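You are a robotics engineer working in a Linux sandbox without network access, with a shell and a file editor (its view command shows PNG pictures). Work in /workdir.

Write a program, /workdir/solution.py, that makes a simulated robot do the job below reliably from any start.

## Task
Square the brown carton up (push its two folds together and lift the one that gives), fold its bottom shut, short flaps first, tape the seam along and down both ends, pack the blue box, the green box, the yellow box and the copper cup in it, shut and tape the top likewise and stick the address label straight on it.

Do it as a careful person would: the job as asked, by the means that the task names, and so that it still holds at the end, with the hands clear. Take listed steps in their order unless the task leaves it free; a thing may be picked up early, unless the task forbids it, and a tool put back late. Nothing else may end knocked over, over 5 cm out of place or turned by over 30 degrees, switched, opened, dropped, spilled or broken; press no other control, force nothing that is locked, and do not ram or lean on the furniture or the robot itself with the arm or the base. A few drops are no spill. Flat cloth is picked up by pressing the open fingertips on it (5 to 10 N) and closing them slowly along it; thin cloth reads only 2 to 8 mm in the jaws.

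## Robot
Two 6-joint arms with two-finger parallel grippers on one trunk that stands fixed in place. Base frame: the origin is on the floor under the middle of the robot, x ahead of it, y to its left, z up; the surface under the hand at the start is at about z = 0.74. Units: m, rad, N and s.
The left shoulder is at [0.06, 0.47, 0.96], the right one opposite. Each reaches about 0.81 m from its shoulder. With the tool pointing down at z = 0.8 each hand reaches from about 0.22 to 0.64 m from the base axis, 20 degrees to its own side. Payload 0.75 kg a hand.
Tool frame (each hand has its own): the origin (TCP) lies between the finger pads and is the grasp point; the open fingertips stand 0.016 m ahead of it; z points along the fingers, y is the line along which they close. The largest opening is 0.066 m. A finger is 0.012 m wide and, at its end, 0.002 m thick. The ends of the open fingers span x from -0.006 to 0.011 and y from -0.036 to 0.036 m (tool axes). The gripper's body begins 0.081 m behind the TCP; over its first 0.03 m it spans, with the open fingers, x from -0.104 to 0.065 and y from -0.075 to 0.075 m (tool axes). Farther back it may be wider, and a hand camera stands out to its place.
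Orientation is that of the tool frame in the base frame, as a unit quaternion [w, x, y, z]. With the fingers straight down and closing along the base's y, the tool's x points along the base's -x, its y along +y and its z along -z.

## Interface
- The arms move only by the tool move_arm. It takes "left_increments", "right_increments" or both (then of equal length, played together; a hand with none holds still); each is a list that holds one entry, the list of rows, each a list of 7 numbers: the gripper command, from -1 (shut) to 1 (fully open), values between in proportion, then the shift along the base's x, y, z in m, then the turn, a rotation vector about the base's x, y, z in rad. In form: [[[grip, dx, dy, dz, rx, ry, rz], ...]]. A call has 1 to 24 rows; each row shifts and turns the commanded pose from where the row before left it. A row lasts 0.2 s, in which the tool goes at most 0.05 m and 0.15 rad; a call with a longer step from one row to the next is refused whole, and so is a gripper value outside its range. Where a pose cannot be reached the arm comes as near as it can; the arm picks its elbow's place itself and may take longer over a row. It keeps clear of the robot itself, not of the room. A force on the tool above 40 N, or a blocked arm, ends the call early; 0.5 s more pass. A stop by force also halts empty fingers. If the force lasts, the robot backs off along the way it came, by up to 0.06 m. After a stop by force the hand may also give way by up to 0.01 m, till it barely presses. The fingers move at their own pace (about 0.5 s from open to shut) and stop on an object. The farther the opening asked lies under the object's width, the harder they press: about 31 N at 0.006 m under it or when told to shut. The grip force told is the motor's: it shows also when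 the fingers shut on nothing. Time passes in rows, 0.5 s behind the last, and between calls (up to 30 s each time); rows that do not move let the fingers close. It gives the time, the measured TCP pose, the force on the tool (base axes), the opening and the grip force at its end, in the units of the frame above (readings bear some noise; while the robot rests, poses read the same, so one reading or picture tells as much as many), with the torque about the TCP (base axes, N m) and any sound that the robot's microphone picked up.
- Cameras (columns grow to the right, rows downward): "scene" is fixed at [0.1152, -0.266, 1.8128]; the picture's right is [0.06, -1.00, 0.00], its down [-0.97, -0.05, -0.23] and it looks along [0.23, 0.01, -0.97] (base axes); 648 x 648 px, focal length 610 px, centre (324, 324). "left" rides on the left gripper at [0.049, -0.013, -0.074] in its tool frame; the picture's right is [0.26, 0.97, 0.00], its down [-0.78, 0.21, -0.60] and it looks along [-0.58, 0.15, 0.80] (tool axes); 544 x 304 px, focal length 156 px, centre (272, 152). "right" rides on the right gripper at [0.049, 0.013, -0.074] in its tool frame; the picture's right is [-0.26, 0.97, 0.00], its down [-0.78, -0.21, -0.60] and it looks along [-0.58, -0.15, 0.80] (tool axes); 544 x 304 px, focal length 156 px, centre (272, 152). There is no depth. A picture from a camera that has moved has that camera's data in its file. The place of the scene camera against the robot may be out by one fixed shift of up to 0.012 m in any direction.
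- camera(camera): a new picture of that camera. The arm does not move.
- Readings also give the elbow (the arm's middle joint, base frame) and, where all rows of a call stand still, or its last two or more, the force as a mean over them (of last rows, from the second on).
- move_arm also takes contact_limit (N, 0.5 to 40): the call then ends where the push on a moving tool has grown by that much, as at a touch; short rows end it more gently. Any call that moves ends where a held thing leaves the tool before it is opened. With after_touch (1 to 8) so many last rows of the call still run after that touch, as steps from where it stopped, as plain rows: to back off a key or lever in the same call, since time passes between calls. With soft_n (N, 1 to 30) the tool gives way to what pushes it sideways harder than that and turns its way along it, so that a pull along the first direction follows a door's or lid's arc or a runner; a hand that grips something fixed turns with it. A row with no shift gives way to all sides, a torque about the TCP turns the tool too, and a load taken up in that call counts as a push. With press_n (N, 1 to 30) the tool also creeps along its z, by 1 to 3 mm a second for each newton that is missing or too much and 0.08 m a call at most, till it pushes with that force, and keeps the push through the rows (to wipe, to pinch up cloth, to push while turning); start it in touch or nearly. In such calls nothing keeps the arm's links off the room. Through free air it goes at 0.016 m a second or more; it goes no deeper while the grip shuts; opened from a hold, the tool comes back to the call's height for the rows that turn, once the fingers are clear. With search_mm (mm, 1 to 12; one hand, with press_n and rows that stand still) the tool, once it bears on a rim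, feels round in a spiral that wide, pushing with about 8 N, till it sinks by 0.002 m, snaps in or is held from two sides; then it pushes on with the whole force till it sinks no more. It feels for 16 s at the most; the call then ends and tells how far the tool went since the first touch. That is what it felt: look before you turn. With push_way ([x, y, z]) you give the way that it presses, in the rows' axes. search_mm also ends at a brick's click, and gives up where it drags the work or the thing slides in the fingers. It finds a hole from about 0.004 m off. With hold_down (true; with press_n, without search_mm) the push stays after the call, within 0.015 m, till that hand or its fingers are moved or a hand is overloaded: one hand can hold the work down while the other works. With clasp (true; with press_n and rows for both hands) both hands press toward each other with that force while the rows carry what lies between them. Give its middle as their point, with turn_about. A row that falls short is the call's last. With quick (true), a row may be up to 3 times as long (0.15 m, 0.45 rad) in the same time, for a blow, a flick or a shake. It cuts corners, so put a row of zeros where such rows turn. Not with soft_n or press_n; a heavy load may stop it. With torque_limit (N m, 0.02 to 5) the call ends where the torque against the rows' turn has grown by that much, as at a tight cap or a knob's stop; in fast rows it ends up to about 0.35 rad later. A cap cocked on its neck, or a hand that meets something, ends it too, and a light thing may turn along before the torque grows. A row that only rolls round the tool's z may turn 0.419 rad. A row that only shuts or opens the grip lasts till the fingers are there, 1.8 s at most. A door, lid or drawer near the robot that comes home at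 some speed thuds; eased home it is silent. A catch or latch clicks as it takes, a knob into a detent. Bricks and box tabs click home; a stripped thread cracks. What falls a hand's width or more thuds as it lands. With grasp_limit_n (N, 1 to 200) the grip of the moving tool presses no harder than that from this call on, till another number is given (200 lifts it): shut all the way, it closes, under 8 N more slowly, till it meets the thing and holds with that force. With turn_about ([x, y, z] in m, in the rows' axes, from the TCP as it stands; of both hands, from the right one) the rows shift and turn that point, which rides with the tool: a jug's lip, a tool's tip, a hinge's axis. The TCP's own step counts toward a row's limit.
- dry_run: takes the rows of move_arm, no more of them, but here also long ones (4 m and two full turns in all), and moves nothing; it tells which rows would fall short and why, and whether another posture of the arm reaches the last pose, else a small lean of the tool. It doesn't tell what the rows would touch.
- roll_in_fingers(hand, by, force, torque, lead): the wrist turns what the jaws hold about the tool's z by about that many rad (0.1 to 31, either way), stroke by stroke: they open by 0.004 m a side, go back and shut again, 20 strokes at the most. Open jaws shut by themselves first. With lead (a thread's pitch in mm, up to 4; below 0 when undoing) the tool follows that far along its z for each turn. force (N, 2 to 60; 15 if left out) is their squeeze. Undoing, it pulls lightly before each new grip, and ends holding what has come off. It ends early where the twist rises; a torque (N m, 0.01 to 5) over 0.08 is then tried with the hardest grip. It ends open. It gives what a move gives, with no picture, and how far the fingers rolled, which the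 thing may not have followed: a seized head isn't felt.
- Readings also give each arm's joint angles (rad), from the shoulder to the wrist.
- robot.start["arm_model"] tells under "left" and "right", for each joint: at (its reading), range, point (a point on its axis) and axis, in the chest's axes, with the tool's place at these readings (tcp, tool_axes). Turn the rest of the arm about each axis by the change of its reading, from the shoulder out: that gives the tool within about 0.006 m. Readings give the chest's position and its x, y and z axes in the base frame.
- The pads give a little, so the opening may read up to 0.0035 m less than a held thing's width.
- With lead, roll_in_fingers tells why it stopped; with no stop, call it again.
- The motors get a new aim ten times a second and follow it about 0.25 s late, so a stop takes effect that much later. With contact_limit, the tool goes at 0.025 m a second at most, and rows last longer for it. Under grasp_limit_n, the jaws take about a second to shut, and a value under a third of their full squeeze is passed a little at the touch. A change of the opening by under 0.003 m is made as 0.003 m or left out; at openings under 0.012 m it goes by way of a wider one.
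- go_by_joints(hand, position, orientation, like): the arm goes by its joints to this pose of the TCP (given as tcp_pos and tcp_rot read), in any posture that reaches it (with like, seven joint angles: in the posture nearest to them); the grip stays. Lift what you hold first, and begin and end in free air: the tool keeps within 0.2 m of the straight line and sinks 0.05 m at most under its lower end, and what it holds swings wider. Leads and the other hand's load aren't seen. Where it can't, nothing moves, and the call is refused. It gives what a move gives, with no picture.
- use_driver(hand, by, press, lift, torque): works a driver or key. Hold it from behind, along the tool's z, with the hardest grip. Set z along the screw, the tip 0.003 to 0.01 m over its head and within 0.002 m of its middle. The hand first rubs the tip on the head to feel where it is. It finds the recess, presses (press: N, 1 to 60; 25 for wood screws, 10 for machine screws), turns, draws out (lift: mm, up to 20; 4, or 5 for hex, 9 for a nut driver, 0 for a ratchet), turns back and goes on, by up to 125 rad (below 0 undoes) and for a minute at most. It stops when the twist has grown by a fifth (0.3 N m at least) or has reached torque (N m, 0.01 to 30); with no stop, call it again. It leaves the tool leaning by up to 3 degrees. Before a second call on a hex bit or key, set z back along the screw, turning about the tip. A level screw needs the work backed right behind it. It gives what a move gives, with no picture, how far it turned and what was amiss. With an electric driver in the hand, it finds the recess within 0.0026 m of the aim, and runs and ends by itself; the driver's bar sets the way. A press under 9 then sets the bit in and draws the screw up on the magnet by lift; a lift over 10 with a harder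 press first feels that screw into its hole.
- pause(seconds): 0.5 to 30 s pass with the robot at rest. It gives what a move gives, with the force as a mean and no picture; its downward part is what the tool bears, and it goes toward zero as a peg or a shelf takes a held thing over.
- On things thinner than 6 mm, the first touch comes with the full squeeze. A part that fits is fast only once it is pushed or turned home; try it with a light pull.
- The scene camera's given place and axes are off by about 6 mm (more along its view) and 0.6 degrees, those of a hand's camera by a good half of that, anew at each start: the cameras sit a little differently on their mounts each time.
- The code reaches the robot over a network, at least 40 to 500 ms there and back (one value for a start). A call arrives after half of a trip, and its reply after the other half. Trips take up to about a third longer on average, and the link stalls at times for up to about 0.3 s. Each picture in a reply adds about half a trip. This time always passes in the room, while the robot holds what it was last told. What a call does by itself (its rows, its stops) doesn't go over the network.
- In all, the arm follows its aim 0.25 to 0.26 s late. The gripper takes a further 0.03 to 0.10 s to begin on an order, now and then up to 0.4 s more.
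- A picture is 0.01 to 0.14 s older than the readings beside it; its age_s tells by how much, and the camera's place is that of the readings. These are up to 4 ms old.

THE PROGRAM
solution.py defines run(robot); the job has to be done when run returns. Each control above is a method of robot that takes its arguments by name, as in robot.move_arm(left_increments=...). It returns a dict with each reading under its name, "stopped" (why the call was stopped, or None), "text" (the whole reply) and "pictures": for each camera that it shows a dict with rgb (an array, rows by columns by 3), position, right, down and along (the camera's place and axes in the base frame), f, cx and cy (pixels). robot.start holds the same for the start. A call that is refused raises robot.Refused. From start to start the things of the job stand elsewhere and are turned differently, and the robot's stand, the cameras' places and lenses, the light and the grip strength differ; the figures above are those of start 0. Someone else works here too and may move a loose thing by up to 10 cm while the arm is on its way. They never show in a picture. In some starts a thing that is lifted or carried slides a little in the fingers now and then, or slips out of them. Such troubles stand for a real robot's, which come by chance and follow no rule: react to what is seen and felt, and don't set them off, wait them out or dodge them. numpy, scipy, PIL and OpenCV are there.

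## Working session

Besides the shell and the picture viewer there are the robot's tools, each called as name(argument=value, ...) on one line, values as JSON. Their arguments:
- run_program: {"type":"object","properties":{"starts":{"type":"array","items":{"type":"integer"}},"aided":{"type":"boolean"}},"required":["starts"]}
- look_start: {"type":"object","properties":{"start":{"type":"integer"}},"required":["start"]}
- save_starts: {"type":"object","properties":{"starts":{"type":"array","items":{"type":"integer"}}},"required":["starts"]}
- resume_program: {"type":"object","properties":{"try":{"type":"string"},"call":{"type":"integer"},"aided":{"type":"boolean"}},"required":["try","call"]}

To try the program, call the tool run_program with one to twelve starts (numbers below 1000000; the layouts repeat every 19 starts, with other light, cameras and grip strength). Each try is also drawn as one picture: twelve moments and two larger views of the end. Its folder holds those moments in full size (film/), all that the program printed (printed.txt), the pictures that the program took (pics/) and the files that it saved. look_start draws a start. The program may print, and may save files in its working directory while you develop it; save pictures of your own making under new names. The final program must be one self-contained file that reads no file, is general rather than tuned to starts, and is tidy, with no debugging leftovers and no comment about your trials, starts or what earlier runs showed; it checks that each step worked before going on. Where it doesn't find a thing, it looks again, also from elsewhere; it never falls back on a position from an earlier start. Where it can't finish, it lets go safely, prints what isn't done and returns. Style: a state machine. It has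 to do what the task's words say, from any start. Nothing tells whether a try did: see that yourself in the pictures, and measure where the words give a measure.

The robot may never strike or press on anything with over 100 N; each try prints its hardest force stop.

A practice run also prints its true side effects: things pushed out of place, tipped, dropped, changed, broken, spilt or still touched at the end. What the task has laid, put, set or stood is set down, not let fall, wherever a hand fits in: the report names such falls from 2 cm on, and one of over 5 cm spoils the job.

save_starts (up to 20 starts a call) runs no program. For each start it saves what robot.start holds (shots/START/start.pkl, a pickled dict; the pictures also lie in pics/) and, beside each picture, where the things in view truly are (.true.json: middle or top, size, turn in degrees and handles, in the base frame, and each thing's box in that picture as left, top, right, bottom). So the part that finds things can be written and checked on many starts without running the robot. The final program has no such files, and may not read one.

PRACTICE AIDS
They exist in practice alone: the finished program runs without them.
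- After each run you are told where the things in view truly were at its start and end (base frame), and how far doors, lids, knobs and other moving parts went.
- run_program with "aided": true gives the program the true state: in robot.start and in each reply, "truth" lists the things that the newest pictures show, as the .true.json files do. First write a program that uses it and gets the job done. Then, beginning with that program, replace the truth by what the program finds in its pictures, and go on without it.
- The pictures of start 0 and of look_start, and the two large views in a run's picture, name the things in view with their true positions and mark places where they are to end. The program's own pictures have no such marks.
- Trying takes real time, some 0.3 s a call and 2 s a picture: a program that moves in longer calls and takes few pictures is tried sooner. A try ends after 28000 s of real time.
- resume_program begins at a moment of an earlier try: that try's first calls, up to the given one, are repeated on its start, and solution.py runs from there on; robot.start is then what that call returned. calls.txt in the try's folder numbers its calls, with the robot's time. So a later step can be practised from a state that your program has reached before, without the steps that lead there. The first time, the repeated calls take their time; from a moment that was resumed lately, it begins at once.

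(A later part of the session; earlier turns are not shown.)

```bash
cd /workdir; cat src/50_bench.py src/58_squaring.py
```

```text
# ---------------------------------------------------------------- knowing the table

HOME = vec(-0.6, -0.6, 1.9, 0, 1.84, 0)
JOINT_SPREAD = rad([1.5, 1, 1, 4, 2, 3])
BEFORE_LOOKING = [(pose((0.5, 0, TABLE)), (0.5, 0.8, 0.09)), (pose((0.75, -0.2, 0.87), turn(Y * 0.3)), (0.14, 0.3, 0.2))]


class Bench:
    """The things on the table, and the cameras that keep track of them."""

    def __init__(self, body):
        self.body = body
        self.cameras = {arm: Camera(arm) for arm in (None, *body.arms)}
        self.carton, self.feeder, self.gun, self.leaflet = Carton(angle=FLAT), Feeder(), Gun(), Leaflet()
        self.items, self.label = make_items(), Thing("label", 2 * LABEL_HALF, WHITE)
        self.area = self.near_edge = self.spots = None
        self.unknown = BEFORE_LOOKING

    @property
    def all(self):
        return [self.carton, self.feeder, self.gun, *self.items, self.leaflet]

    def known(self, *left_out):
        return [thing for thing in self.all if thing.T is not None and thing not in left_out]

    def solids(self, *left_out):
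        return Solids([ROBOT_PLATE, ROBOT_POST, *ARM_FEET, *self.unknown] + [box for thing in self.known(*left_out) for box in thing.boxes()])

    def park(self, *arms):
        for arm in arms or self.body.arms:
            if np.abs(arm.read_joints - HOME).max() > 0.2:
                self.body.travel(arm, HOME + arm.offsets, self.solids())

    def look(self, arm=None):
        """A view from the scene camera or from that of an arm."""
        camera = self.cameras[arm]
        picture = self.body.call("camera", camera=camera.name)["pictures"][camera.name]
        return View(camera, picture, [ROBOT_PLATE] + [box for other in self.body.arms if other is not arm for box in other.boxes()])

    def agreement(self, thing, view):
        return view.agreement(thing, [piece for other in self.known(thing) for piece in other.parts()])

    def refine(self, thing, view, *knobs):
        """Fit the thing to the view; True if it is then seen where it is thought to be."""
        adjust([view], [thing], [table_knob(thing), *knobs], self.known(thing))
        share, count = self.agreement(thing, view)
        return share > 0.55 and count > 12

    def search(self, thing, view, within=np.inf):
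        """Look for the thing in the view, within some distance of where it was; if it is not there, its pose is kept."""
        before = thing.T
        thing.T = pose((0.4, -0.1, TABLE)) if before is None else before
        area = self.area & (np.linalg.norm((GRID - thing.T[:3, 3])[..., :2], axis=-1) < within)
        others = self.known(thing) if thing is self.leaflet else self.known(self.carton, *self.items) if thing in self.items else []
        fixed = [piece for other in others for piece in other.parts()]
        for _ in range(2):
            match = view.search(thing, thing.guesses(*thing.T[:2, 3]), area, fixed)
        if match > thing.least_match and (thing is self.leaflet or self.refine(thing, view)):
            return True
        thing.T = before
        return False

    def locate(self, thing, view, within=np.inf):
        """Bring the thing's pose up to date; False if the view does not show it."""
        before = thing.T
        if self.refine(thing, view):
            return True
        thing.T = before
        return self.search(thing, view, within)

    def look_closely(self, arm, thing):
        """Bring the thing's pose up to date with the camera of the hand that is over it. If that does not show it,
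        the scene camera has to look again, and is then believed."""
        before = thing.T
        thing.missed = not self.locate(thing, self.look(arm), 0.13) and not thing.missed
        if thing.missed or np.linalg.norm((thing.T - before)[:3, 3]) > 0.012:
            raise Setback(f"the {thing.name} is not where it was")

    def refresh(self):
        """Get the arms out of sight and bring all that the scene camera shows up to date."""
        self.park()
        view, carton = self.look(), self.carton
        before = carton.T, carton.angle
        if not self.fit_carton(view):
            carton.T, carton.angle = before
            raise Setback("the carton is not to be seen")
        for thing in self.known(carton, self.leaflet):
            share, count = self.agreement(thing, view)
            if share < 0.5 and count > 25:
                self.locate(thing, view)
        return view

    def glance(self):
        """Fit the carton anew while a hand is on it; it is then known to be near where it was."""
        carton, kept = self.carton, copy.deepcopy(vars(self.carton))
        if not self.refine(carton, self.look(), *self.carton_knobs()):
            vars(carton).update(kept)

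    def confirm(self, thing):
        """Before a hand touches the thing: make sure that nobody has moved it."""
        share, count = self.agreement(thing, self.look())
        if share < 0.45 and count > 25:
            raise Setback(f"the {thing.name} is not where it was")

    def fit_flaps(self):
        """Find out how far the upper long flaps are shut."""
        view, carton = self.look(), self.carton
        fits, start = [], carton.T
        for near, far in itertools.product(rad([90, 55, 25, 0]), repeat=2):
            carton.T, carton.long[carton.upper_end, -1], carton.long[carton.upper_end, 1] = start, near, far
            self.refine(carton, view, *self.carton_knobs())
            fits.append((self.agreement(carton, view)[0], copy.deepcopy(vars(carton))))
            if fits[-1][0] > 0.9:
                break
        vars(carton).update(max(fits, key=lambda fit: fit[0])[1])

    def carton_knobs(self):
        carton = self.carton
        loose = [key for key in FLAPS if carton.angle > rad(20) and carton.long[key] != SQUARE]
        return [flap_knob(carton.long, key, 0.05) for key in loose] + [number_knob(carton, "angle", 0.2 * (not carton.rigid), carton.angle)]

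    def fit_carton(self, view):
        """Fit place and, while the tube can still shear, angle of the carton; from where it was, else from anywhere."""
        carton, expected = self.carton, self.carton.T
        for angle in [None, carton.angle] + ([] if carton.rigid else list(rad([90, 70, 50, 30, 15, 110, 2]))):
            if angle is not None:
                carton.angle = angle
                view.search(carton, carton.guesses(*carton.T[:2, 3]), self.area, [])
                carton.T = min(carton.twins(), key=lambda T: np.linalg.norm((T - expected)[:3, :3]))
            for _ in range(2):
                self.refine(carton, view, *self.carton_knobs())
            if self.agreement(carton, view)[0] > 0.7:
                return True
        return False

    def find_table(self, view):
        """The cells that belong to the table, and where its near edge is."""
        bright = cv2.morphologyEx(np.uint8(view.on_table(view.mask(WHITE)) > 0.5), cv2.MORPH_OPEN, np.ones((5, 5)))
        self.near_edge = GRID_X[np.argmax(bright[:, (GRID_Y > -0.4) & (GRID_Y < 0.3)].mean(1) > 0.2)]
        self.area = (GRID[..., 0] > self.near_edge - 0.02) & (GRID[..., 0] < 0.75) & (GRID[..., 1] < 0.45)

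    def find_spots(self, views):
        """The spots at which an item stands safely on the table, whose left edge is found by the views' votes."""
        rows = (GRID_X > self.near_edge + 0.03) & (GRID_X < 0.6)
        bright = sum(view.on_table(view.mask(WHITE))[rows].sum(0) for view in views)
        seen = sum(view.on_table(1 - view.mask(DARK))[rows].sum(0) for view in views)
        left_edge = GRID_Y[(GRID_Y > 0.25) & (bright <= 0.45 * seen)].min(initial=GRID_Y[-1])
        spots = GRID[::6, ::6].reshape(-1, 3)
        x, y = spots[:, :2].T
        self.spots = spots[(x > self.near_edge + 0.06) & (x < 0.56) & (y > -0.16) & (y < min(left_edge - 0.055, 0.36))]

    def peek(self, arm, target, facing=Z):
        """Look at a point of a surface that faces some way with a hand's camera, from a place chosen by chance."""
        solids = self.solids()
        for _ in range(1000):
            way = heading(bearing(target - arm.shoulder) + CHANCE.uniform(-1.6, 1.6))
            R = leaning(way, CHANCE.uniform(0, 0.9)) @ turn(Z * CHANCE.uniform(-1.5, 1.5))
            sight = R @ unit(vec(-0.3, 0, 1))
            T = pose(target + sight * CHANCE.uniform(0.14, 0.26) / min(sight[2], -0.5), R)
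            seen_from = unit((T @ self.cameras[arm].mount)[:3, 3] - target) if facing is not Z else Z
            choice = seen_from @ facing > 0.45 and arm.choose(T[None, None], np.zeros(1), solids, FULL_OPENING)
            if choice and choice.score > 0.6:
                try:
                    self.body.travel(arm, choice.joints[0], solids)
                except Setback:
                    continue
                self.body.grip(arm, FULL_OPENING)
                return self.look(arm)
        raise Setback(f"the {arm.side} camera has no place to look from")

    def arm_knobs(self, arm):
        return [number_knob(arm, "offsets", JOINT_SPREAD, np.zeros(6)),
                pose_knob(arm, "base", arm.read_base, [0.004] * 3 + [0.003, 0.003, 0], arm.read_base)]

    def camera_knob(self, arm):
        camera = self.cameras[arm]
        if arm is None:
            return pose_knob(camera, "mount", camera.given, [0.01] * 3 + [0.01] * 3, camera.given)
        return pose_knob(camera, "mount", pose(FINGERTIP), [0.0002] * 3 + [0.005] * 3)

    def survey(self):
        """Find all things, and learn from many views of them how arms and cameras differ from their readings."""
        body = self.body
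        self.park()
        scene = self.look()
        self.find_table(scene)
        for thing in self.all:
            self.search(thing, scene)
        if self.carton.T is None:
            raise Setback("the carton is not to be seen")
        self.unknown = BEFORE_LOOKING[:1 if self.leaflet.T is not None else 2]
        left_fold, right_fold = apply(self.carton.T, [(-0.11, -HALF_WIDTH, 0), (0.26, -HALF_WIDTH, 0)])
        targets = {body.right: [(left_fold + right_fold) / 2] * 7 + [right_fold - Y * 0.08] * 3,
                   body.left: [left_fold] * 7 + [left_fold + Y * 0.18] * 3}
        views = [scene]
        for arm, points in targets.items():
            mine = []
            for point in points:
                mine.append(self.peek(arm, point))
                if len(mine) <= 3:
                    adjust(mine[-1:], [Fingers(arm)], [pose_knob(self.cameras[arm], "mount", pose(), [0.003] * 3 + [0] * 3)])
            self.park(arm)
            adjust(mine, [self.carton], self.arm_knobs(arm), reaches=(40, 25, 15, 8))
            views += mine
        if self.agreement(self.carton, self.look())[0] < 0.55:
            raise Setback("the carton was moved")
        self.calibrate(views, (8, 5))
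        for thing in self.all:
            if thing.T is None and not any(self.search(thing, view) for view in views[::-1]) and thing is not self.leaflet:
                raise Setback(f"the {thing.name} is not to be seen")
        self.calibrate(views, (5, 3, 3))
        if np.median([self.agreement(self.carton, view)[0] for view in views]) < 0.7:
            raise Setback("the cameras do not agree")
        self.search(self.leaflet, scene)
        self.find_table(scene)
        self.find_spots([view for view in views if view.camera.arm is not body.right])
        self.unknown = []
        body.rebase(*body.arms)

    def calibrate(self, views, reaches):
        things = self.known(self.leaflet)
        knobs = [knob for arm in self.body.arms for knob in self.arm_knobs(arm)]
        adjust(views, things, knobs + [self.camera_knob(arm) for arm in self.cameras] + [table_knob(thing) for thing in things],
               reaches=reaches)
# ---------------------------------------------------------------- squaring

# Angles of the walls: they gape enough for a finger; the fold has been cracked; the fence must go; they stay square after.
GAPING, CRACKED, FENCE_UNTIL, OVERBENT = 11, 54, 85, 135
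LIFT_ANGLES = (2, 6, 10, 14, 18, 24, 32, 42, 54, 66, 76, 85, 95, 105, 115, 125, 135)
FENCE_GAP = 0.005
# While the walls rise the hands take the carton to the right by the shift, so that it has room to lean over to the left.
SHIFT_FROM = 42
Squaring = namedtuple("Squaring", "place frame shift fence lifter")


def table_frame(carton):
    """For the carton on its front wall: the frame on the table under the left fold, with x towards the right fold."""
    return planar(*apply(carton.T, X * -INNER_LENGTH / 2)[:2], bearing(carton.T[:3, 0]))


def angles_between(low, high):
    return [angle for angle in LIFT_ANGLES if low < angle <= high]


def shifted(T, shift, angle):
    return moved(T, shift * np.interp(angle, (SHIFT_FROM, FENCE_UNTIL), (0, 1)))


def lifter_pose(frame, angle, flip, overdrive=0.0, astride=True):
    """The open right hand at the right fold, at an angle (degrees) of the walls. It is either astride the fold,
    with one finger beside the wall and the other just over the top, or has a fingertip in the crease."""
    tilt, below = (22, 0.015) if astride else (15, 0.0005)
    R = leaning(-X, rad(tilt)) @ turn(Z * flip * math.pi / 2)
    fold = vec(INNER_LENGTH + INNER_WIDTH * math.cos(rad(angle)), 0, CARD + INNER_WIDTH * math.sin(rad(angle)))
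    outwards = np.interp(angle, (2, 90), (0, CARD)) - below * math.tan(rad(min(tilt, 90 - angle)))
    tip = fold + vec(outwards - overdrive, 0, -below)
    return frame @ tips_at(tip + R[:, 1] * np.sign(R[2, 1]) * FULL_OPENING / 2, R)


def plan_fence(arm, carton, frame, shift, solids):
    """How the shut left hand stands on the table as a stop for the left fold: first with the edge of its fingertips
    as high as the crease, so that a push opens the fold, then leaning back out of the wall's way."""
    paths, costs = [], []
    risen = Solids(carton.as_if(angle=rad(FENCE_UNTIL)).boxes())
    for skew, tilt in itertools.product(rad([0, -15, 15, -30, 30, -45, 45]), rad([45, 52, 58])):
        first, last = (frame @ tips_at(X * -FENCE_GAP + Z * 0.01 * math.sin(lean) - R @ X * -0.0055, R)
                       for lean in (tilt if deg(carton.angle) > GAPING else rad(20), tilt) for R in [leaning(heading(skew), lean)])
        if arm.hand_gap(last, risen, 0) > 0.008:
            paths.append([moved(first, Z * 0.05), first, last, moved(last, shift),
                          moved(last, shift + Z * 0.06 - last[:3, 2] * 0.015 - frame[:3, 0] * 0.05)])
            costs.append(0.4 * abs(skew) + 0.3 * tilt)
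    return arm.choose(paths, np.array(costs), solids, 0)


def plan_lifter(arm, carton, frame, shift, solids):
    start, paths = deg(carton.angle), []
    for flip in (1, -1):
        behind = lifter_pose(frame, start, flip, -0.01, start > GAPING)
        paths.append([moved(behind, Z * 0.06), behind]
                     + [shifted(lifter_pose(frame, angle, flip), shift, angle) for angle in angles_between(max(start, GAPING), OVERBENT)])
    return arm.choose(paths, 0, solids, FULL_OPENING)


def plan_squaring(body, carton, solids, least):
    """How the hands raise the walls, with no fence if these stand high enough; None if no plan scores the least."""
    needs_fence = carton.angle < rad(62)
    shifts = [flat(carton.T[:3, 0]) * far for far in ((0, 0.02, 0.04, 0.06, 0.08) if carton.angle < rad(SHIFT_FROM) else [0])]
    gaps = [min(solids.gap(carton.as_if(moved(carton.T, shift), rad(OVERBENT)).boxes()), 0.017) for shift in shifts]
    shift = shifts[np.argmax(np.round(gaps, 3))]
    for aside in (0, -0.035) if max(gaps) > 0.011 + 0.02 * min(least, 0) else ():
        frame = table_frame(carton) @ pose(Y * aside)
        lifter = plan_lifter(body.right, carton, frame, shift, solids)
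        fence = plan_fence(body.left, carton, frame, shift, solids) if lifter and needs_fence else None
        if lifter and lifter.score > least + 0.25 and (not needs_fence or fence and fence.score > least - 3 * abs(aside)):
            return Squaring(carton.T, frame, shift, fence, lifter)
    return None


def squaring_place(bench, solids):
    """The plan for the nearest pose of the carton in which it can be squared with ease, or else at all; or None."""
    body, carton = bench.body, bench.carton
    places = [resting(x, y, yaw, ON_FRONT) for x, y, yaw in itertools.product(
        np.arange(max(0.325, bench.near_edge + 0.09), 0.5, 0.015), np.arange(-0.26, 0.02, 0.01), rad(np.arange(-110, -69, 5)))]
    here = corners(carton.boxes())
    places.sort(key=lambda T: np.abs(apply(T @ np.linalg.inv(carton.T), here) - here).mean())
    places = [T for T in places if solids.gap(carton.as_if(T).boxes()) > 0.004]
    for least, margin, step in (0.2, 0.012, 3), (0.1, 0.005, 1), (-0.1, 0.005, 1):
        def plan_at(T):
            return plan_squaring(body, carton.as_if(T, FLAT), solids, least)

        plan = plan_squaring(body, carton, solids, least - 0.1) or next((
            plan_at(T) for T in places[::step] if all(plan_at(moved(T, Y * off)) for off in (0, margin, -margin))
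            and clear_path(carton, slide_path(carton, T), solids) > margin / 3), None)
        if plan:
            return plan
    return None


def squaring_room(bench, plan):
    """The boxes that the carton, on its way and when it rises, and the left arm take up."""
    carton = bench.carton
    return ([box for T in slide_path(carton, plan.place) for box in carton.as_if(T).boxes()]
            + carton.as_if(moved(plan.place, plan.shift), rad(OVERBENT)).boxes()
            + [box for q in (plan.fence.joints[1:4] if plan.fence else []) for box in bench.body.left.boxes(q)])


def crack_open(bench, frame, flip, fence):
    """Push the folds together with a fingertip in the crease, lift it and let it sink back; the tube then gapes.
    Any higher, the crease would close on the fingertip."""
    body, arm, start, along = bench.body, bench.body.right, deg(bench.carton.angle), frame[:3, 0]
    for overdrive in (-0.013, -0.006, 0.002):
        body.go({arm: lifter_pose(frame, start, flip, overdrive, False)}, pace=0.003, fix=2, within=0.0007, loose=along)
    for angle in [start] + angles_between(start, CRACKED):
        overdrive = np.interp(angle, (2, 16, 24, 42), (0.01, 0.014, 0.012, 0.004))
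        body.go({arm: lifter_pose(frame, angle, flip, overdrive, False)}, pace=0.008, fix=1, within=0.002, loose=along)
    body.go({body.left: moved(fence.poses[2], Z * -0.005)}, spin=0.06)
    for angle, overdrive in (42, 0), (30, -0.003), (20, -0.008), (18, -0.025):
        body.go({arm: lifter_pose(frame, angle, flip, overdrive, False)}, pace=0.01, fix=1, within=0.003)
    bench.carton.angle = rad(16)
    bench.glance()
    if deg(bench.carton.angle) < GAPING:
        raise Setback("the folds do not give")


def raise_walls(bench, plan):
    """Push the folds together, lift the right one and bend the walls past square for a while."""
    body, carton = bench.body, bench.carton
    left, right = body.arms
    _, frame, shift, fence, lifter = plan
    along, flip = frame[:3, 0], (1, -1)[lifter.index]
    if fence:
        body.reach(left, fence, 0, bench.solids())
        body.go({left: moved(fence.poses[1], Z * 0.004)}, pace=0.01, fix=2)
        body.go({left: moved(fence.poses[1], Z * -0.003)}, pace=0.003, fix=1, loose=Z)
    body.reach(right, lifter, FULL_OPENING, bench.solids())
    bench.confirm(carton)
    body.go({right: moved(lifter.poses[1], Z * 0.004)}, pace=0.01, fix=2)
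    if fence:
        frame, carton.T = moved(frame, -along * FENCE_GAP), moved(carton.T, -along * FENCE_GAP)
    if deg(carton.angle) <= GAPING:
        crack_open(bench, frame, flip, fence)
    start = deg(carton.angle)
    body.go({right: lifter_pose(frame, start, flip, -0.012)}, pace=0.01, fix=2, within=0.002)
    for angle in [start] + angles_between(start, FENCE_UNTIL):
        lifted = shifted(lifter_pose(frame, angle, flip, np.interp(angle, (24, 54), (0.01, 0.004))), shift, angle)
        if angle > SHIFT_FROM and shift.any():
            body.go({right: lifted, left: shifted(fence.poses[2], shift, angle)}, pace=0.008)
            body.go({left: left.aim}, fix=1, within=0.002, loose=Z)
        body.go({right: lifted}, pace=0.008, fix=1, within=0.002, loose=along)
    frame, carton.T, carton.angle = moved(frame, shift), moved(carton.T, shift), max(carton.angle, rad(FENCE_UNTIL))
    body.press(right, -Z, 10, wait=10, hold_down=True)
    if fence:
        body.go({left: fence.poses[4]})
        bench.park(left)
    arc = angles_between(deg(carton.angle), OVERBENT)
    body.press(right, -Z, 10, [lifter_pose(frame, angle, flip, 0.004) for angle in arc], wait=1, pace=0.004, hold_down=True)
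    body.call("pause", seconds=20)
    for angle in arc[-2::-1] + [FENCE_UNTIL]:
        body.go({right: lifter_pose(frame, angle, flip, -0.004)}, pace=0.012, fix=1, within=0.003)
    body.go({right: [moved(right.aim, along * 0.02 + Z * height) for height in (0.006, 0.065)]}, fix=1, within=0.005)
```

```bash
cd /workdir; cat src/65_taping.py src/62_flaps.py
```

```text
# ---------------------------------------------------------------- taping

GUN_GRIP = pose((-0.092, HANDLE[1], 0), axes(-Z, x=X))
GUN_NOSE = vec(0.1535, 0, -0.029)
GUN_OPENING, BRACE_OPENING = 0.05, 0.03
# The gun swings nose down between the fingers, by this much when it is right for taping.
GUN_SWING = rad(46)
GUN_BALLS = np.array([(x, HANDLE[1], 0, 0.016) for x in (-0.14, -0.11, -0.08, -0.05)]
                     + [(*ROLL + heading(angle) * 0.026, 0.034) for angle in rad(range(0, 360, 45))]
                     + [(0.11, -0.03, 0, 0.03)] + [(*ROLLER + Z * z, 0.015) for z in (-0.015, 0.015)])
# Places of the roller: along the seam, over it, and how far the gun leans the way it goes.
WALL_LEAN, END_LEAN, TAB = -25, 72, 0.04
ON_WALL, ON_TOP = HALF_LENGTH + 0.012, CARD / 2 + 0.012
UP_THE_WALL = [(ON_WALL + 0.015, 0.05, -10), (ON_WALL + 0.006, -TAB - 0.008, WALL_LEAN), (ON_WALL, -TAB - 0.008, WALL_LEAN),
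               (ON_WALL, -0.004, WALL_LEAN)]
ONTO_THE_TOP = [(ON_WALL + 0.006, 0.035, -22), (0.106, ON_TOP + 0.008, -5)]
ALONG_THE_TOP = [(along, ON_TOP, -5) for along in (0.065, 0.015, -0.025, -0.06, -0.107)]
DOWN_THE_WALL = [(-0.11, 0.035, 20), (-ON_WALL - 0.01, 0.028, END_LEAN), (-ON_WALL - 0.01, 0.012, END_LEAN),
                 (-ON_WALL - 0.007, 0.003, END_LEAN), (-ON_WALL, -TAB, END_LEAN)]
CUT_OFF = [(-ON_WALL - 0.025, -0.035, 45), (-ON_WALL - 0.045, 0.055, 20), (-0.1, 0.08, 0)]


def gun_in_hand(swing):
    return pose(X * 0.01, turn(-Y * swing)) @ np.linalg.inv(GUN_GRIP)


ANY_HOLD = [gun_in_hand(swing) for swing in rad(range(30, 111, 10))]


def gun_balls(hold):
    return np.column_stack([apply(hold, GUN_BALLS[:, :3]), GUN_BALLS[:, 3]])


def roller_pose(frame, hold, along, height, lean):
    """The tool pose that has the roller at a place in the seam's frame."""
    R = turn(-Y * rad(lean)) @ axes(-Y, x=-Z)
    return frame @ pose(vec(along, 0, height) - R @ ROLLER, R) @ np.linalg.inv(hold)


def plan_gun(arm, gun, solids):
    """How the hand takes the gun by its handle and raises it, its nose on the table till it hangs."""
    paths, costs = [], []
    for skew, share, lean in itertools.product(rad([0, 5, -5, 10, -10, 15, -15]), (0, 0.2, 0.4, 0.7), rad([0, 8, 16])):
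        T, path = swung(gun.T, apply(gun.T, GUN_GRIP[:3, 3]), Z * skew), []
        for rise in rad([0, 5, 15, 30, 44]):
            tool = swung(T @ GUN_GRIP, apply(T, GUN_NOSE), T[:3, 1] * rise)
            path.append(swung(tool, tool[:3, 3], T[:3, 1] * (max(lean - rise / 2, 0) - rise * (1 + share))))
        paths.append([moved(path[0], Z * 0.07), *path, moved(path[-1], Z * 0.13 - T[:3, 0] * 0.02)])
        costs.append(2 * abs(skew) + 0.3 * share + 0.5 * lean)
    return arm.choose(paths, np.array(costs), solids, GUN_OPENING, ways=(False,))


def plan_taping(body, carton, solids, lenient=False):
    """The way of the gun, and how the left hand braces the carton from the side while the gun passes."""
    frame, hold, paths, costs = carton.seam_frame, gun_in_hand(GUN_SWING), [], []
    path = [roller_pose(frame, hold, *place) for place in UP_THE_WALL + ONTO_THE_TOP + ALONG_THE_TOP + DOWN_THE_WALL + CUT_OFF]
    taping = body.right.choose([path], 0, solids, 2 * HANDLE_HALF[1], ways=(False,), load=gun_balls(hold))
    if taping is None and not lenient:
        return {body.right: None}
    passing = Solids(box for q in body.right.inverse(np.array(path[8:]), False)[0] for box in body.right.boxes(q, gun_balls(hold)))
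    for along, skew, tilt in itertools.product((-0.06, -0.035, -0.01), rad([-45, -55, -65]), rad([55, 68])):
        down = frame @ tips_at(vec(along, 0.06, 0.006), leaning(heading(skew), tilt))
        paths.append([moved(down, Z * 0.04), down])
        costs.append(0.2 * (tilt - rad(55)) + 2 * abs(along + 0.035))
    return {body.right: taping, body.left: body.left.choose(paths, np.array(costs), solids + passing.boxes, BRACE_OPENING)}


def swing_of(hold):
    return math.atan2(hold[2, 0], hold[0, 0])


def holds_gun(arm):
    return abs(arm.width - 2 * HANDLE_HALF[1]) < 0.005


def watch_gun(bench, guesses=()):
    """How the gun sits in the right hand, as its camera shows."""
    arm, gun, fits = bench.body.right, Gun(), []
    if not holds_gun(arm):
        raise Setback("the tape gun is not between the fingers")
    view = bench.look(arm)
    for guess in list(guesses) or [bench.gun.hold]:
        gun.T = arm.pose @ guess
        adjust([view], [gun], [pose_knob(gun, "T", arm.pose, (0.008, 0.002, 0.008, 0.05, 0.15, 0.05))], reaches=(16, 8, 4, 3))
        fits.append((view.agreement(gun, [])[0], np.linalg.inv(arm.pose) @ gun.T))
    share, hold = max(fits, key=lambda fit: fit[0])
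    if share < 0.4:
        raise Setback("the tape gun is not seen in the hand")
    bench.gun.hold, arm.load = hold, gun_balls(hold)
    return hold


def take_gun(bench):
    body, arm, gun = bench.body, bench.body.right, bench.gun
    for looked in (False, True):
        choice = plan_gun(arm, gun, bench.solids(gun))
        if choice is None:
            raise Setback("the tape gun is out of reach")
        body.reach(arm, choice, GUN_OPENING, bench.solids())
        if not looked and not bench.locate(gun, bench.look(arm)):
            raise Setback("the tape gun is not where it was")
    body.go({arm: moved(choice.poses[1], Z * 0.035)}, fix=2, within=0.002)
    body.go({arm: choice.poses[1]}, pace=0.012, fix=2, within=0.002)
    body.grip(arm, 0)
    if not holds_gun(arm):
        raise Setback("the tape gun is not between the fingers")
    gun.home, gun.T, arm.load = gun.T if gun.home is None else gun.home, None, gun_balls(gun_in_hand(rad(75)))
    body.go({arm: list(choice.poses[2:])}, pace=0.015)
    watch_gun(bench, ANY_HOLD)


def set_swing(bench):
    """Tilt the hand till the gun's weight has turned it between the fingers to the angle for taping."""
    body, arm = bench.body, bench.body.right

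    def tilted(tilt):
        R = leaning(heading(rad(-22)), tilt)
        return pose(vec(0.29, -0.56, 1.33) + R[:, 2] * HAND_LENGTH, R)

    body.travel(arm, arm.inverse(tilted(rad(20)), False)[0], bench.solids(), gently=True)
    hold, held_by_friction = watch_gun(bench, ANY_HOLD), rad(20)
    for _ in range(6):
        side = np.sign(swing_of(hold) - GUN_SWING)
        if abs(swing_of(hold) - GUN_SWING) < rad(4):
            break
        body.go({arm: tilted(min(SQUARE - GUN_SWING + side * held_by_friction, rad(86)))}, spin=0.05, fix=1, within=0.01)
        hold = watch_gun(bench, [swung(hold, X * 0.01, Y * side * slip) for slip in rad(range(0, 51, 10))])
        held_by_friction += np.clip(side * (swing_of(hold) - GUN_SWING), 0, rad(10))
    body.go({arm: tilted(SQUARE - swing_of(hold))}, spin=0.05)


def lay_gun(bench):
    """Lay the gun back where it was."""
    body, arm, gun = bench.body, bench.body.right, Gun()
    gun.T = bench.gun.home
    choice = plan_gun(arm, gun, bench.solids())
    if choice is None:
        raise Setback("the tape gun's place is out of reach")
    body.travel(arm, choice.joints[-1], bench.solids(), gently=True)
    if swing_of(watch_gun(bench, ANY_HOLD)) > rad(76):
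        set_swing(bench)
        body.travel(arm, choice.joints[-1], bench.solids(), gently=True)
    for T in choice.poses[:0:-1]:
        body.move({arm: T}, pace=0.012, fix=1, within=0.004)
    bench.gun.T, arm.load = gun.T, NO_LOAD
    body.grip(arm, GUN_OPENING)
    body.go({arm: choice.poses[0]}, fix=1, within=0.005)


def tape_shows(view, carton, line):
    """For the points of a line in the seam's frame, whether the stronger colour of the tape is seen there."""
    points = line + np.array([-0.055, -0.008, 0.008, 0.055])[:, None, None] * Y
    colour = sample(view.hsv[..., 1], view.project(apply(carton.seam_frame, points)))
    return colour[1:3].mean(0) > np.median(colour[[0, 3]]) + 0.06


def seam_is_taped(view, carton):
    return carton.shut and tape_shows(view, carton, np.linspace((-0.104, 0, 0), (0.104, 0, 0), 27)).mean() > 0.9


def tab_length(bench, arm):
    """How far the tape reaches down the end wall that is on the side of this arm."""
    frame, end = bench.carton.seam_frame, X * arm.sign
    view = bench.peek(arm, apply(frame, end * HALF_LENGTH - Z * 0.03), frame[:3, :3] @ end)
    bench.park(arm)
    depths = np.arange(0.008, 0.06, 0.002)
    shows = tape_shows(view, bench.carton, end * HALF_LENGTH - depths[:, None] * Z)
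    return depths[0] + 0.002 * np.count_nonzero(np.cumsum(~shows) < 3)


class Strip:
    """One strip of tape, up one end wall, along the seam and down the other, laid while the left hand holds the flaps.
    The tape sticks where the roller presses, which is heard as a rip; between two such places it may span 5 cm."""

    def __init__(self, bench):
        self.bench, self.body, self.arm = bench, bench.body, bench.body.right
        self.frame = self.roller = None

    def look(self):
        """Find the carton, and the gun in the hand, anew: both give way under the roller's push."""
        self.bench.glance()
        self.frame = self.bench.carton.seam_frame
        self.roller = apply(np.linalg.inv(self.frame) @ self.arm.pose @ watch_gun(self.bench), ROLLER)

    def at(self, *places):
        return [roller_pose(self.frame, self.bench.gun.hold, *place) for place in places]

    def rips(self):
        heard, self.body.heard = self.body.heard, []
        if "snap" in heard:
            raise Setback("the tape has parted")
        return heard.count("rip")

    def roll(self, way, force, places, last=False):
        for i, T in enumerate(self.at(*places)):
            if not self.body.press(self.arm, way, force, [T], wait=2 if i else 8, hold_down=True):
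                raise Setback("the tape gun met something")
        if not (self.body.heard[:1] == ["rip"] if last else self.rips()):
            raise Setback("the tape does not run")

    def up_the_wall(self):
        """The gun is too springy sideways to be pushed on the wall by a shift; the hand twists it on."""
        body, arm = self.body, self.arm
        body.travel(arm, arm.inverse(self.at(UP_THE_WALL[0])[0], False)[0], self.bench.solids(), gently=True)
        self.look()
        body.go({arm: self.at(UP_THE_WALL[1])}, pace=0.01, fix=2, within=0.002)
        body.heard, twist = [], rad(9)
        for T in self.at(*UP_THE_WALL[2:]):
            while True:
                body.go({arm: swung(T, T[:3, 3], self.frame[:3, 1] * twist)}, pace=0.004, spin=0.03)
                body.call("pause", seconds=0.5)
                twist += rad(1.5)
                if self.rips():
                    break
                if twist > rad(20):
                    raise Setback("the tape does not take")
        body.go({arm: self.at(ONTO_THE_TOP[0])}, pace=0.004, spin=0.04, fix=1, within=0.004)

    def along_the_top(self):
        body, arm, left = self.body, self.arm, self.body.left
        self.look()
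        body.go({arm: self.at(ONTO_THE_TOP[1])}, pace=0.005, spin=0.05, fix=2, within=0.002)
        self.roll(-Z, 10, ALONG_THE_TOP[:1])
        self.look()
        self.roll(-Z, 10, ALONG_THE_TOP[1:2])
        brace = plan_taping(body, self.bench.carton, self.bench.solids(self.bench.carton), lenient=True)[left]
        if brace is None:
            raise Setback("the left hand cannot brace the carton")
        body.go({left: moved(left.aim, Z * 0.05)}, pace=0.01)
        left.opening = BRACE_OPENING
        body.go({left: brace.poses[0]}, fix=1, within=0.003)
        body.go({left: brace.poses[1]}, pace=0.01, fix=2, within=0.002)
        body.press(left, -Z, HOLDING_DOWN, wait=10, hold_down=True)
        for places in ALONG_THE_TOP[2:4], ALONG_THE_TOP[4:]:
            self.look()
            self.roll(-Z, 10, places)

    def down_the_wall(self):
        body, arm = self.body, self.arm
        body.go({arm: moved(arm.aim, Z * 0.035)}, pace=0.008)
        body.go({arm: self.at(*DOWN_THE_WALL[:2])}, pace=0.006, spin=0.05, fix=1, within=0.003)
        self.look()
        for T in self.at(*DOWN_THE_WALL[2:4]):
            body.go({arm: T}, pace=0.006, fix=2, within=0.002)
        self.rips()
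        self.roll(self.frame[:3, 0], 8, DOWN_THE_WALL[4:], last=True)

    def cut(self):
        """Draw the gun away till the tape parts on its blade."""
        body, arm = self.body, self.arm
        body.go({arm: self.at(*CUT_OFF[:2])}, pace=0.006, spin=0.05)
        body.go({body.left: moved(body.left.aim, Z * 0.05)}, pace=0.01)
        body.go({arm: self.at(CUT_OFF[2])}, spin=0.06)
        if "snap" not in body.heard:
            raise Setback("the tape is not cut")
# ---------------------------------------------------------------- folding flaps

# The way of the shut fingertips round a short flap's hinge: inwards, upwards and their tilt. The card springs back
# by some 60 degrees, so the flap is bent that far into the carton.
SHORT_STROKE = [(-0.035, 0.11, 45), (-0.03, 0.04, 45), (-0.005, 0.048, 45), (0.02, 0.043, 45), (0.03, 0.02, 45),
                (0.031, 0.001, 43), (0.027, -0.014, 36), (0.023, -0.017, 30), (0.02, -0.02, 24), (0.0175, -0.023, 18),
                (0.024, -0.004, 28), (0.012, 0.045, 32), (-0.02, 0.11, 35)]
DEEPEST = 9
STRADDLE, HOLDING_DOWN = 0.053, 15
# Long flaps that lean in by more than this are shut by the left hand alone.
CREASED = rad(46)


def plan_short_flaps(body, carton, solids):
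    plan = {}
    for arm in body.arms:
        out, hinge = X * arm.sign, X * arm.sign * SHORT_HINGE[0] + Z * (SHORT_HINGE - LONG_HINGE)
        path = [carton.seam_frame @ tips_at(hinge - out * inwards + Z * up, leaning(-out, rad(tilt))) for inwards, up, tilt in SHORT_STROKE]
        plan[arm] = arm.choose([path], 0, solids, 0)
    return plan


def fold_short_flaps(bench, plan):
    """Both hands fold the two short flaps at once, so that the carton stays where it is."""
    body = bench.body
    for arm, choice in plan.items():
        body.reach(arm, choice, 0, bench.solids())
    bench.confirm(bench.carton)
    body.go({arm: choice.poses[1] for arm, choice in plan.items()}, fix=1, within=0.002)
    for i in range(2, len(SHORT_STROKE)):
        step = body.move if DEEPEST - 1 <= i <= DEEPEST + 1 else body.go
        step({arm: choice.poses[i] for arm, choice in plan.items()},
             pace=0.006 if i <= DEEPEST else 0.015, spin=0.04, fix=int(i != DEEPEST or not bench.carton.rigid), within=0.0015)
    bench.carton.set_flaps(bench.carton.short, SQUARE)


def far_tip_at(frame, point, R, opening):
    """The tool pose that has the open fingertip on the far side of the seam's frame at a point."""
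    return frame @ tips_at(point - R[:, 1] * np.sign(R[1, 1]) * opening / 2, R)


def long_stroke(side, along, angles):
    """The way of a fingertip round a long flap's hinge."""
    return [vec(along, side * (LONG_HINGE[1] - 0.05 * math.sin(angle) + 0.005 * math.cos(angle)),
                0.05 * math.cos(angle) + 0.003 * math.sin(angle)) for angle in rad(angles)]


def plan_long_flaps(body, carton, solids):
    """A flap is too stiff to be folded unless the other hand stops the carton. The left hand takes the far flap between
    its fingers; the right folds the near flap with one finger, so that the other ends beside the wall; then the left
    folds the far flap and ends astride the seam."""
    frame, tilts = carton.seam_frame, rad([38, 44, 50, 58])
    far = [vec(-0.055, HALF_WIDTH + 0.022, height) for height in (0.115, 0.026)] + [vec(-0.055, HALF_WIDTH + 0.002, 0.024)]
    far += long_stroke(1, -0.055, [15, 35, 55, 70, 80, 90])
    near = long_stroke(-1, -0.033, [-30, -10, 15, 35, 55, 70, 80, 90])
    near = [near[0] + Z * 0.075, *near, near[-1] + vec(0, -0.06, 0.06), near[-1] + vec(0, -0.06, 0.11)]
    far = [[far_tip_at(frame, tip, leaning(heading(rad(-18)), tilt), STRADDLE) for tip in far] for tilt in tilts]
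    near = [[far_tip_at(frame, tip, leaning(heading(rad(115)), tilt) @ turn(Z * rad(-60)), FULL_OPENING) for tip in near] for tilt in rad([30, 20])]
    return {body.left: body.left.choose(far, 0.4 * np.abs(tilts - tilts[1]), solids, STRADDLE),
            body.right: body.right.choose(near, 0, solids, FULL_OPENING)}


def fold_long_flaps(bench, plan):
    """Shut the long flaps and leave the left hand on them."""
    body, carton = bench.body, bench.carton
    left, right = body.arms
    far, near = plan[left].poses, plan[right].poses
    body.reach(left, plan[left], STRADDLE, bench.solids())
    if carton.least_bend > CREASED:
        body.go({left: moved(far[-1], Z * 0.06)}, fix=2, within=0.002)
        bench.confirm(carton)
        body.go({left: far[-1]}, pace=0.006, fix=2, within=0.002)
        body.press(left, -Z, HOLDING_DOWN, wait=8, hold_down=True)
    else:
        body.reach(right, plan[right], FULL_OPENING, bench.solids())
        bench.confirm(carton)
        for goals in zip(far[1:3], near[1:3]):
            body.go(dict(zip(body.arms, goals)), pace=0.012, fix=2, within=0.0015)
        for goals in [(far[2], T) for T in near[3:-2]] + [(T, near[-3]) for T in far[3:]]:
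            body.go(dict(zip(body.arms, goals)), pace=0.006, fix=2, within=0.002)
        body.press(left, -Z, HOLDING_DOWN, wait=8, hold_down=True)
        body.go({right: list(near[-2:])})
    carton.set_flaps(carton.long, rad(30))
    bench.park(right)
    bench.fit_flaps()
    if not carton.shut:
        raise Setback("a long flap has sprung up")
```

```bash
cd /workdir; ls runs/127_start58 runs/127_start59 | head -80 | tr '\n' ' '; echo; cat runs/127_start59/log.txt | cut -c1-200 | sed -n 1,200p | tail -75
```

```text
runs/127_start58: calls.txt ck_0.pkl ck_10.pkl ck_14.pkl ck_18.pkl ck_20.pkl ck_sb11.pkl ck_sb15.pkl ck_sb19.pkl ck_sb7.pkl film film.png log.txt p_end.pkl p_end.png p_sb11.pkl p_sb11.png p_sb15.pkl p_sb15.png p_sb19.pkl p_sb19.png p_sb7.pkl p_sb7.png p_sv11.png p_sv15.png p_sv19.png p_sv7.png pics printed.txt solution.py  runs/127_start59: calls.txt ck_0.pkl ck_121.pkl ck_150.pkl ck_236.pkl ck_242.pkl ck_284.pkl ck_325.pkl ck_354.pkl ck_415.pkl ck_430.pkl ck_489.pkl ck_530.pkl ck_601.pkl ck_634.pkl ck_652.pkl ck_666.pkl ck_679.pkl ck_717.pkl ck_782.pkl ck_815.pkl ck_833.pkl ck_849.pkl ck_88.pkl ck_sb485.pkl ck_sb526.pkl ck_sb714.pkl ck_sb848.pkl film film.png log.txt p_end.pkl p_end.png p_sb485.pkl p_sb485.png p_sb526.pkl p_sb526.png p_sb714.pkl p_sb714.png p_sb848.pkl p_sb848.png p_sv485.png p_sv526.png p_sv714.png p_sv848.png p_tab0.png p_tab1.png 
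   gun 561 swing 47 rv 5,-0,-2 roller 161,50,34 err -2,-4,3 w 23
    565 ['heard: rip, rip, rip, rip']
   gun 567 swing 49 rv -0,0,2 roller 35,17,12 err 1,0,-1 w 22
    568 ['heard: rip, rip']
   gun 578 swing 47 rv -5,0,5 roller -9,-5,11 err 1,1,-1 w 23
    580 ['heard: rip, rip, rip']
   gun 582 swing 45 rv -4,0,5 roller -60,-8,12 err 3,1,-1 w 23
    583 ['heard: rip, rip']
    586 ['heard: rip']
   gun 590 swing 48 rv 0,0,2 roller -130,12,38 err 0,1,-1 w 22
    597 ['heard: rip']
    598 ['heard: snap']
601 return_gun
   gun 609 swing 84 rv 1,0,-2 roller 378,-29,-88 err -9,-1,-4 w 22
   gun 612 swing 77 rv -1,0,2 roller 287,-159,-28 err -5,4,9 w 22
   gun 615 swing 64 rv 1,0,2 roller 505,-51,105 err -1,-2,1 w 22
   gun 618 swing 49 rv 1,0,1 roller 505,-54,132 err 0,-1,-1 w 22
634 check_tape
    638 seen C(349,-240) y-46 r0 a89/90 s90,90,0,0 l90,90,2,3 [kb90 fb90 lb90 rb91] err cart(1,0;-0)
   tape 0 scene ###########################
   tape 0 left ..........................
   tape 1 right ##########################
652 fold_long
    653 seen C(349,-240) y-46 r0 a89/90 s90,90,0,0 l90,90,2,3 [kb90 fb90 lb90 rb91] err cart(1,0;-0)
666 fetch_gun
   gun 679 swing 74 rv -0,0,1 roller 356,-33,-79 err -0,-3,7 w 22
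679 tape
   gun 682 swing 74 rv -1,0,0 roller 232,-202,-31 err -2,4,4 w 22
   gun 685 swing 65 rv 1,-0,1 roller 470,-103,115 err 1,-2,-1 w 22
   gun 688 swing 56 rv 1,0,2 roller 489,-92,157 err -0,-2,-1 w 22
   gun 690 swing 48 rv 2,0,2 roller 503,-89,198 err -0,-3,-2 w 22
   gun 693 swing 49 rv 2,-0,2 roller 294,-183,27 err 0,-2,-1 w 22
   gun 696 swing 49 rv 3,-0,3 roller 147,-4,54 err 1,-2,-2 w 22
    701 ['heard: rip']
  SETBACK 714 the tape does not take ['tape', 'up_the_wall']
    717 ['heard: snap']
717 tape
   gun 719 swing 68 rv 1,-0,1 roller 216,-211,-21 err 1,-0,-1 w 22
   gun 722 swing 66 rv 1,0,3 roller 480,-95,123 err 0,-2,-1 w 22
   gun 724 swing 53 rv 1,-0,2 roller 483,-96,148 err -1,-2,-1 w 22
   gun 726 swing 46 rv 1,-0,1 roller 490,-93,173 err 3,-3,1 w 22
   gun 729 swing 42 rv 1,0,1 roller 291,-170,20 err -1,-0,1 w 22
   gun 732 swing 44 rv 2,-0,2 roller 147,7,48 err 2,-0,-2 w 22
    738 ['heard: rip']
    740 ['heard: rip']
   gun 745 swing 45 rv 5,-0,-1 roller 150,8,31 err -2,-4,4 w 23
    748 ['heard: rip, rip, rip']
   gun 750 swing 47 rv 1,0,2 roller 39,14,12 err 2,1,-1 w 22
    751 ['heard: rip, rip']
   gun 759 swing 47 rv 0,0,3 roller 10,5,11 err 2,-0,-1 w 22
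    760 ['heard: rip, rip']
    761 ['heard: rip, rip']
   gun 763 swing 47 rv -1,0,3 roller -61,-2,11 err 2,0,-1 w 22
    764 ['heard: rip, rip']
    767 ['heard: rip']
   gun 771 swing 48 rv 0,0,2 roller -138,5,35 err 0,1,-1 w 22
    778 ['heard: rip']
    779 ['heard: snap']
782 return_gun
   gun 789 swing 91 rv -1,0,1 roller 350,-68,-81 err -6,-5,12 w 22
   gun 792 swing 92 rv -1,0,0 roller 309,-148,-24 err -0,1,11 w 22
   gun 795 swing 60 rv -0,0,0 roller 468,-78,103 err -3,0,2 w 22
   gun 798 swing 53 rv -0,-0,-0 roller 493,-69,142 err -0,-2,0 w 22
   gun 800 swing 46 rv -2,-0,-1 roller 497,-62,169 err 1,-1,1 w 22
815 check_tape
    819 seen C(360,-255) y-45 r0 a90/90 s90,90,0,0 l90,90,1,3 [kb90 fb90 lb90 rb90] err cart(1,0;0)
   tape 2 scene ###########################
   tape 2 left ..........................
   tape 3 right ###.......................
833 fold_long
    834 seen C(360,-255) y-45 r0 a90/90 s90,90,0,0 l90,90,1,3 [kb90 fb90 lb90 rb90] err cart(1,0;0)
  SETBACK 848 a long flap has sprung up ['fold_long', 'fold_long_flaps']
849 END fold_long cart(1,1;0) labe(4,-1;-0) tape(-0,-1;1) gree(4,-4;0) yell(4,-0;-1) blue(6,-1;0) copp(4,-0;-33) leaf(2,-2;0)
850  address(520,185,815)y-90t0 blue(310,351,756)y-150t0 copper(351,262,761)y-135t0 green(312,162,754)y180t0 yellow(414,164,752)y-107t0
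real 1040 s
```

```bash
cd /workdir; sed -n 1,143p dev/h.py
```

```text
from job import *
import job as J, pickle, time
from PIL import Image
np.set_printoptions(precision=4,suppress=True,linewidth=200)
LOG=open('log.txt','w')
def log(*a): print(*a,file=LOG,flush=True)
def mm(v): return ','.join(f'{x*1000:.0f}' for x in np.ravel(v))
def ff(v): return ','.join(f'{x:.0f}' for x in v)
class Spy:
    def __init__(s,robot,n=0): s.r=robot; s.n=n; s.truth={}; s.start=robot.start; s.Refused=robot.Refused; s.take(robot.start)
    def take(s,r):
        for t in r.get('truth') or []: s.truth[t['name']]=t
    def __getattr__(s,name):
        def f(**k):
            try: r=getattr(s.r,name)(**k)
            except s.Refused as e: log('  refused',s.n,name,str(e)[:90]); raise
            s.n+=1; s.take(r); s.last=r
            if r.get('stopped') or 'out of reach' in r['text']: log('  !',s.n,name,(r.get('stopped') or '')[:90],[l[:170] for l in r['text'].split('\n') if 'out of reach' in l])
            if 'heard' in r['text']: log('   ',s.n,[l for l in r['text'].split('\n') if 'heard' in l])
            return r
        return f
def shot(b,name=None,cam='scene'):
    b.robot.truth={k:v for k,v in b.robot.truth.items() if not k.startswith('brown')}
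    r=b.call('camera',camera=cam); P=r['pictures'][cam]
    if name: Image.fromarray(P['rgb']).save(f'p_{name}.png'); pickle.dump(dict(P=P,truth=r.get('truth'),q={a.side:a.read_joints for a in b.arms},w={a.side:a.width for a in b.arms}),open(f'p_{name}.pkl','wb'))
    return P
def cent(b,tag=''):
    log(b.robot.n,tag,' '.join(f"{''.join(w[0] if w!='back' else 'k' for w in n.split()[2:]) or 'c'}({mm(t['centre'])})"+(f"={t['now']:.0f}" if 'now' in t else f"y{t['yaw']:.0f}t{t['tilt']}") for n,t in sorted(b.robot.truth.items()) if 'carton' in n and 'centre' in t))
def things(b,tag=''):
    log(b.robot.n,tag,' '.join(f"{n.split()[0]}({mm(t['centre'])})y{t['yaw']:.0f}t{t['tilt']}" for n,t in sorted(b.robot.truth.items()) if n.split()[0] in('blue','green','yellow','copper','address')))
def st(b,a,tag=''): log(b.robot.n,tag,a.side[0],'p',mm(a.pose[:3,3]),'e',mm(a.pose[:3,3]-a.aim[:3,3]),'lead',mm(a.lead[:3]),'F',ff(a.force),'w',mm([a.width]))
def ck(b,name,**extra):
    r=b.robot; b.robot=None; pickle.dump((b,r.n,r.truth,extra),open(f'ck_{name}.pkl','wb')); b.robot=r; log('CK',name,r.n)
def load(robot,f):
    b,n,truth,extra=pickle.load(open('/workdir/runs/'+f,'rb')); b.robot=Spy(robot,n); b.robot.truth=truth; return b,extra
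def tbox(b,*names):
    return [(planar(*t['centre'][:2],rad(t['yaw']),t['centre'][2]),np.array(t['size'])/2) for n,t in b.robot.truth.items() if n in names]
ITEMS=('blue box','green box','yellow box','copper cup')
def true_carton(b,T):
    """shift/turn the expected pose T onto the truth (front wall or other walls)"""
    Tt=b.robot.truth; W={k:vec(*Tt['brown carton '+k+' wall']['centre']) for k in('left','right','back') if 'brown carton '+k+' wall' in Tt}
    if 'brown carton' in Tt: W['front']=vec(*Tt['brown carton']['centre']); yaw=rad(Tt['brown carton']['yaw'])
    else: yaw=bearing(W['right']-W['left'])
    T=planar(0,0,wrap(yaw-bearing(T[:3,0]),math.pi),0)@T; out=[]
    for k,c in W.items():
        offs=[s*T[:3,0]*.112 for s in(1,-1)] if k in('left','right') else [s*T[:3,1]*.0765 for s in(1,-1)]
        out.append([c-o for o in offs])
    best=min(itertools.product(*out),key=lambda cs:np.std(cs,0).sum()); T[:3,3]=np.mean(best,0); return T
def trace(b,fn):
    """call fn after every Body.move"""
    m=Body.move
    def move(s,*a,**k):
        r=m(s,*a,**k); fn(); return r
    Body.move=move; return lambda:setattr(Body,'move',m)
FURNITURE=[ROBOT_PLATE]
def terr(w):
    Tt=w.body.robot.truth; out=[]
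    for t in w.known():
        n={'carton':'brown carton','tape gun':'red tape gun'}.get(t.name,t.name)
        if n not in Tt: continue
        T=t.T@t.wall(True,-1) if t is w.carton else t.T@pose(X*.0965) if n=='leaflet' else t.T
        out.append(f"{t.name[:4]}({mm(T[:2,3]-Tt[n]['centre'][:2])};{deg(wrap(bearing(t.T[:3,0])-rad(Tt[n]['yaw']+(90 if n in('label feeder','leaflet') else 0)),math.pi)):.0f})")
    return ' '.join(out)
def save(w,name,**extra):
    b=w.body; r=b.robot; b.robot=None; pickle.dump((w,r.n,r.truth,extra),open(f'ck_{name}.pkl','wb')); b.robot=r; log('CK',name,r.n)
def restore(robot,f):
    w,n,truth,extra=pickle.load(open('/workdir/runs/'+f,'rb')); w.body.robot=Spy(robot,n); w.body.robot.truth=truth; return w,extra
def overlay(w,view,name,things=None,scale=2):
    from v import draw
    Image.fromarray(draw(view,things or w.known(),scale)).save(f'p_{name}.png')

import traceback
def jsave(j,name,state):
    b=j.body; r=b.robot; b.robot=None; pickle.dump((j,r.n,r.truth,state),open(f'ck_{name}.pkl','wb')); b.robot=r
def jload(robot,run,n):
    import glob
    j,n,truth,state=pickle.load(open(glob.glob(f'/workdir/runs/{run}*/ck_{n}.pkl')[0],'rb')); j.body.robot=Spy(robot,n); j.body.robot.truth=truth; patch(j); return j,state
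def status(j):
    w=j.bench; C=w.carton; Tt=j.body.robot.truth
    if C.T is None: return ''
    a=[t['now'] for n,t in Tt.items() if n.startswith('brown') and n.endswith('wall') and 'now' in t]
    fl=lambda d:','.join(f'{deg(v):.0f}' for v in d.values())
    tf=' '.join(''.join(x[0] if x!='back' else 'k' for x in n.split()[2:4])+f"{t['now']:.0f}" for n,t in sorted(Tt.items()) if n.startswith('brown') and n.endswith('flap') and abs(t.get('now',0))>4)
    return f"C({mm(C.T[:2,3])}) y{deg(bearing(C.T[:3,0])):.0f} r{deg(math.atan2(C.T[2,1],C.T[2,2])):.0f} a{deg(C.angle):.0f}/{a and round(a[0])} s{fl(C.short)} l{fl(C.long)} [{tf}] err {terr(w).split()[0]}"
def drive(j,state,until,limit=14,setbacks=3,pics=False):
    w=j.bench; ref=Bench.refresh
    def refresh(s,*a,**k):
        try: v=ref(s,*a,**k)
        finally: log('   ',j.body.robot.n,'seen',status(j))
        if pics: overlay(w,v,str(j.body.robot.n))
        return v
    Bench.refresh=refresh; lk=Bench.look; last=[]
    def look(s,*a,**k):
        v=lk(s,*a,**k); last[:]=last[-1:]+[(v,{t.name:t.T for t in s.all},copy.deepcopy(vars(s.carton)))]; return v
    Bench.look=look
    for k in range(limit):
        n=j.body.robot.n; jsave(j,n,state)
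        if state in until or not state: break
        log(n,state); t0=time.process_time()
        try: state=getattr(j,state)()
        except Setback as e:
            log('  SETBACK',j.body.robot.n,e,[f.name for f in traceback.extract_tb(e.__traceback__)][1:]); jsave(j,f'sb{j.body.robot.n}',last); last and overlay(w,last[-1][0],f'sv{j.body.robot.n}',scale=1); shot(j.body,f'sb{j.body.robot.n}'); setbacks-=1
            if setbacks<=0: break
            try: state=j.recover(state)
            except Setback as e: log('  recover failed',e)
        except Exception: log(traceback.format_exc()[-900:]); break
    n=j.body.robot.n; jsave(j,n,state); log(n,'END',state,terr(w)); Bench.refresh=ref; Bench.look=lk
def walls(b,tag=''):
    T=b.robot.truth; out=[]
    for n,k in(('brown carton','f'),('brown carton left wall','l'),('brown carton right wall','r'),('brown carton back wall','k')):
        if n in T: out.append(f"{k}({mm(T[n]['centre'])})"+(f"={T[n]['now']:.0f}" if 'now' in T[n] else f"y{T[n]['yaw']:.0f}t{T[n]['tilt']}"))
    log(b.robot.n,tag,' '.join(out))
def watch_log():
    wg=J.watch_gun
    def watch(bench,*g):
        h=wg(bench,*g); a=bench.body.right; t=bench.body.robot.truth.get('red tape gun'); T=a.pose@h; G=np.linalg.inv(bench.carton.seam_frame)@T
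        log('   gun',bench.body.robot.n,'swing %.0f'%deg(swing_of(h)),'rv',ff(deg(turn_of(h[:3,:3]@gun_in_hand(swing_of(h))[:3,:3].T))),'roller',mm(apply(G,ROLLER)),'err',mm(T[:3,3]-t['centre']) if t else None,'w',mm([a.width]))
        return h
    J.watch_gun=watch

def patch(j):
    for k,v in dict(strips=0,steps_done=1).items(): vars(j).setdefault(k,v)
    for a in j.body.arms: vars(a).setdefault('held',None)
    vars(j.bench).setdefault('label',Thing("label",2*LABEL_HALF,WHITE))

def tab_log():
    ts=J.tape_shows
    def shows(view,carton,line):
        r=ts(view,carton,line); k=len([f for f in __import__('os').listdir('.') if f.startswith('p_tab')]); log('   tape',k,view.camera.name,''.join('#' if x else '.' for x in r))
        if view.camera.arm:
            P=np.array([[(line[0][0],a,-d) for a in np.arange(-.08,.08,.001)] for d in np.arange(-.01,.11,.001)])
            im=(sample(view.rgb,view.project(apply(carton.seam_frame,P)))*330).clip(0,255).astype(np.uint8); im[10::10,:6]=255; Image.fromarray(im).save(f'p_tab{k}.png')
        return r
    J.tape_shows=shows

def acts_log():
    import os
    def wrapf(n):
        f=getattr(J,n)
        def g(bench,*a,**k):
            log('  >',bench.body.robot.n,n,*[getattr(x,'name',None) or x.side for x in a if isinstance(x,(Arm,Thing,Carton))]); return f(bench,*a,**k)
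        setattr(J,n,g)
    for n in 'slide raise_walls pinch_and_lead clasp_and_lead take'.split(): wrapf(n)
```

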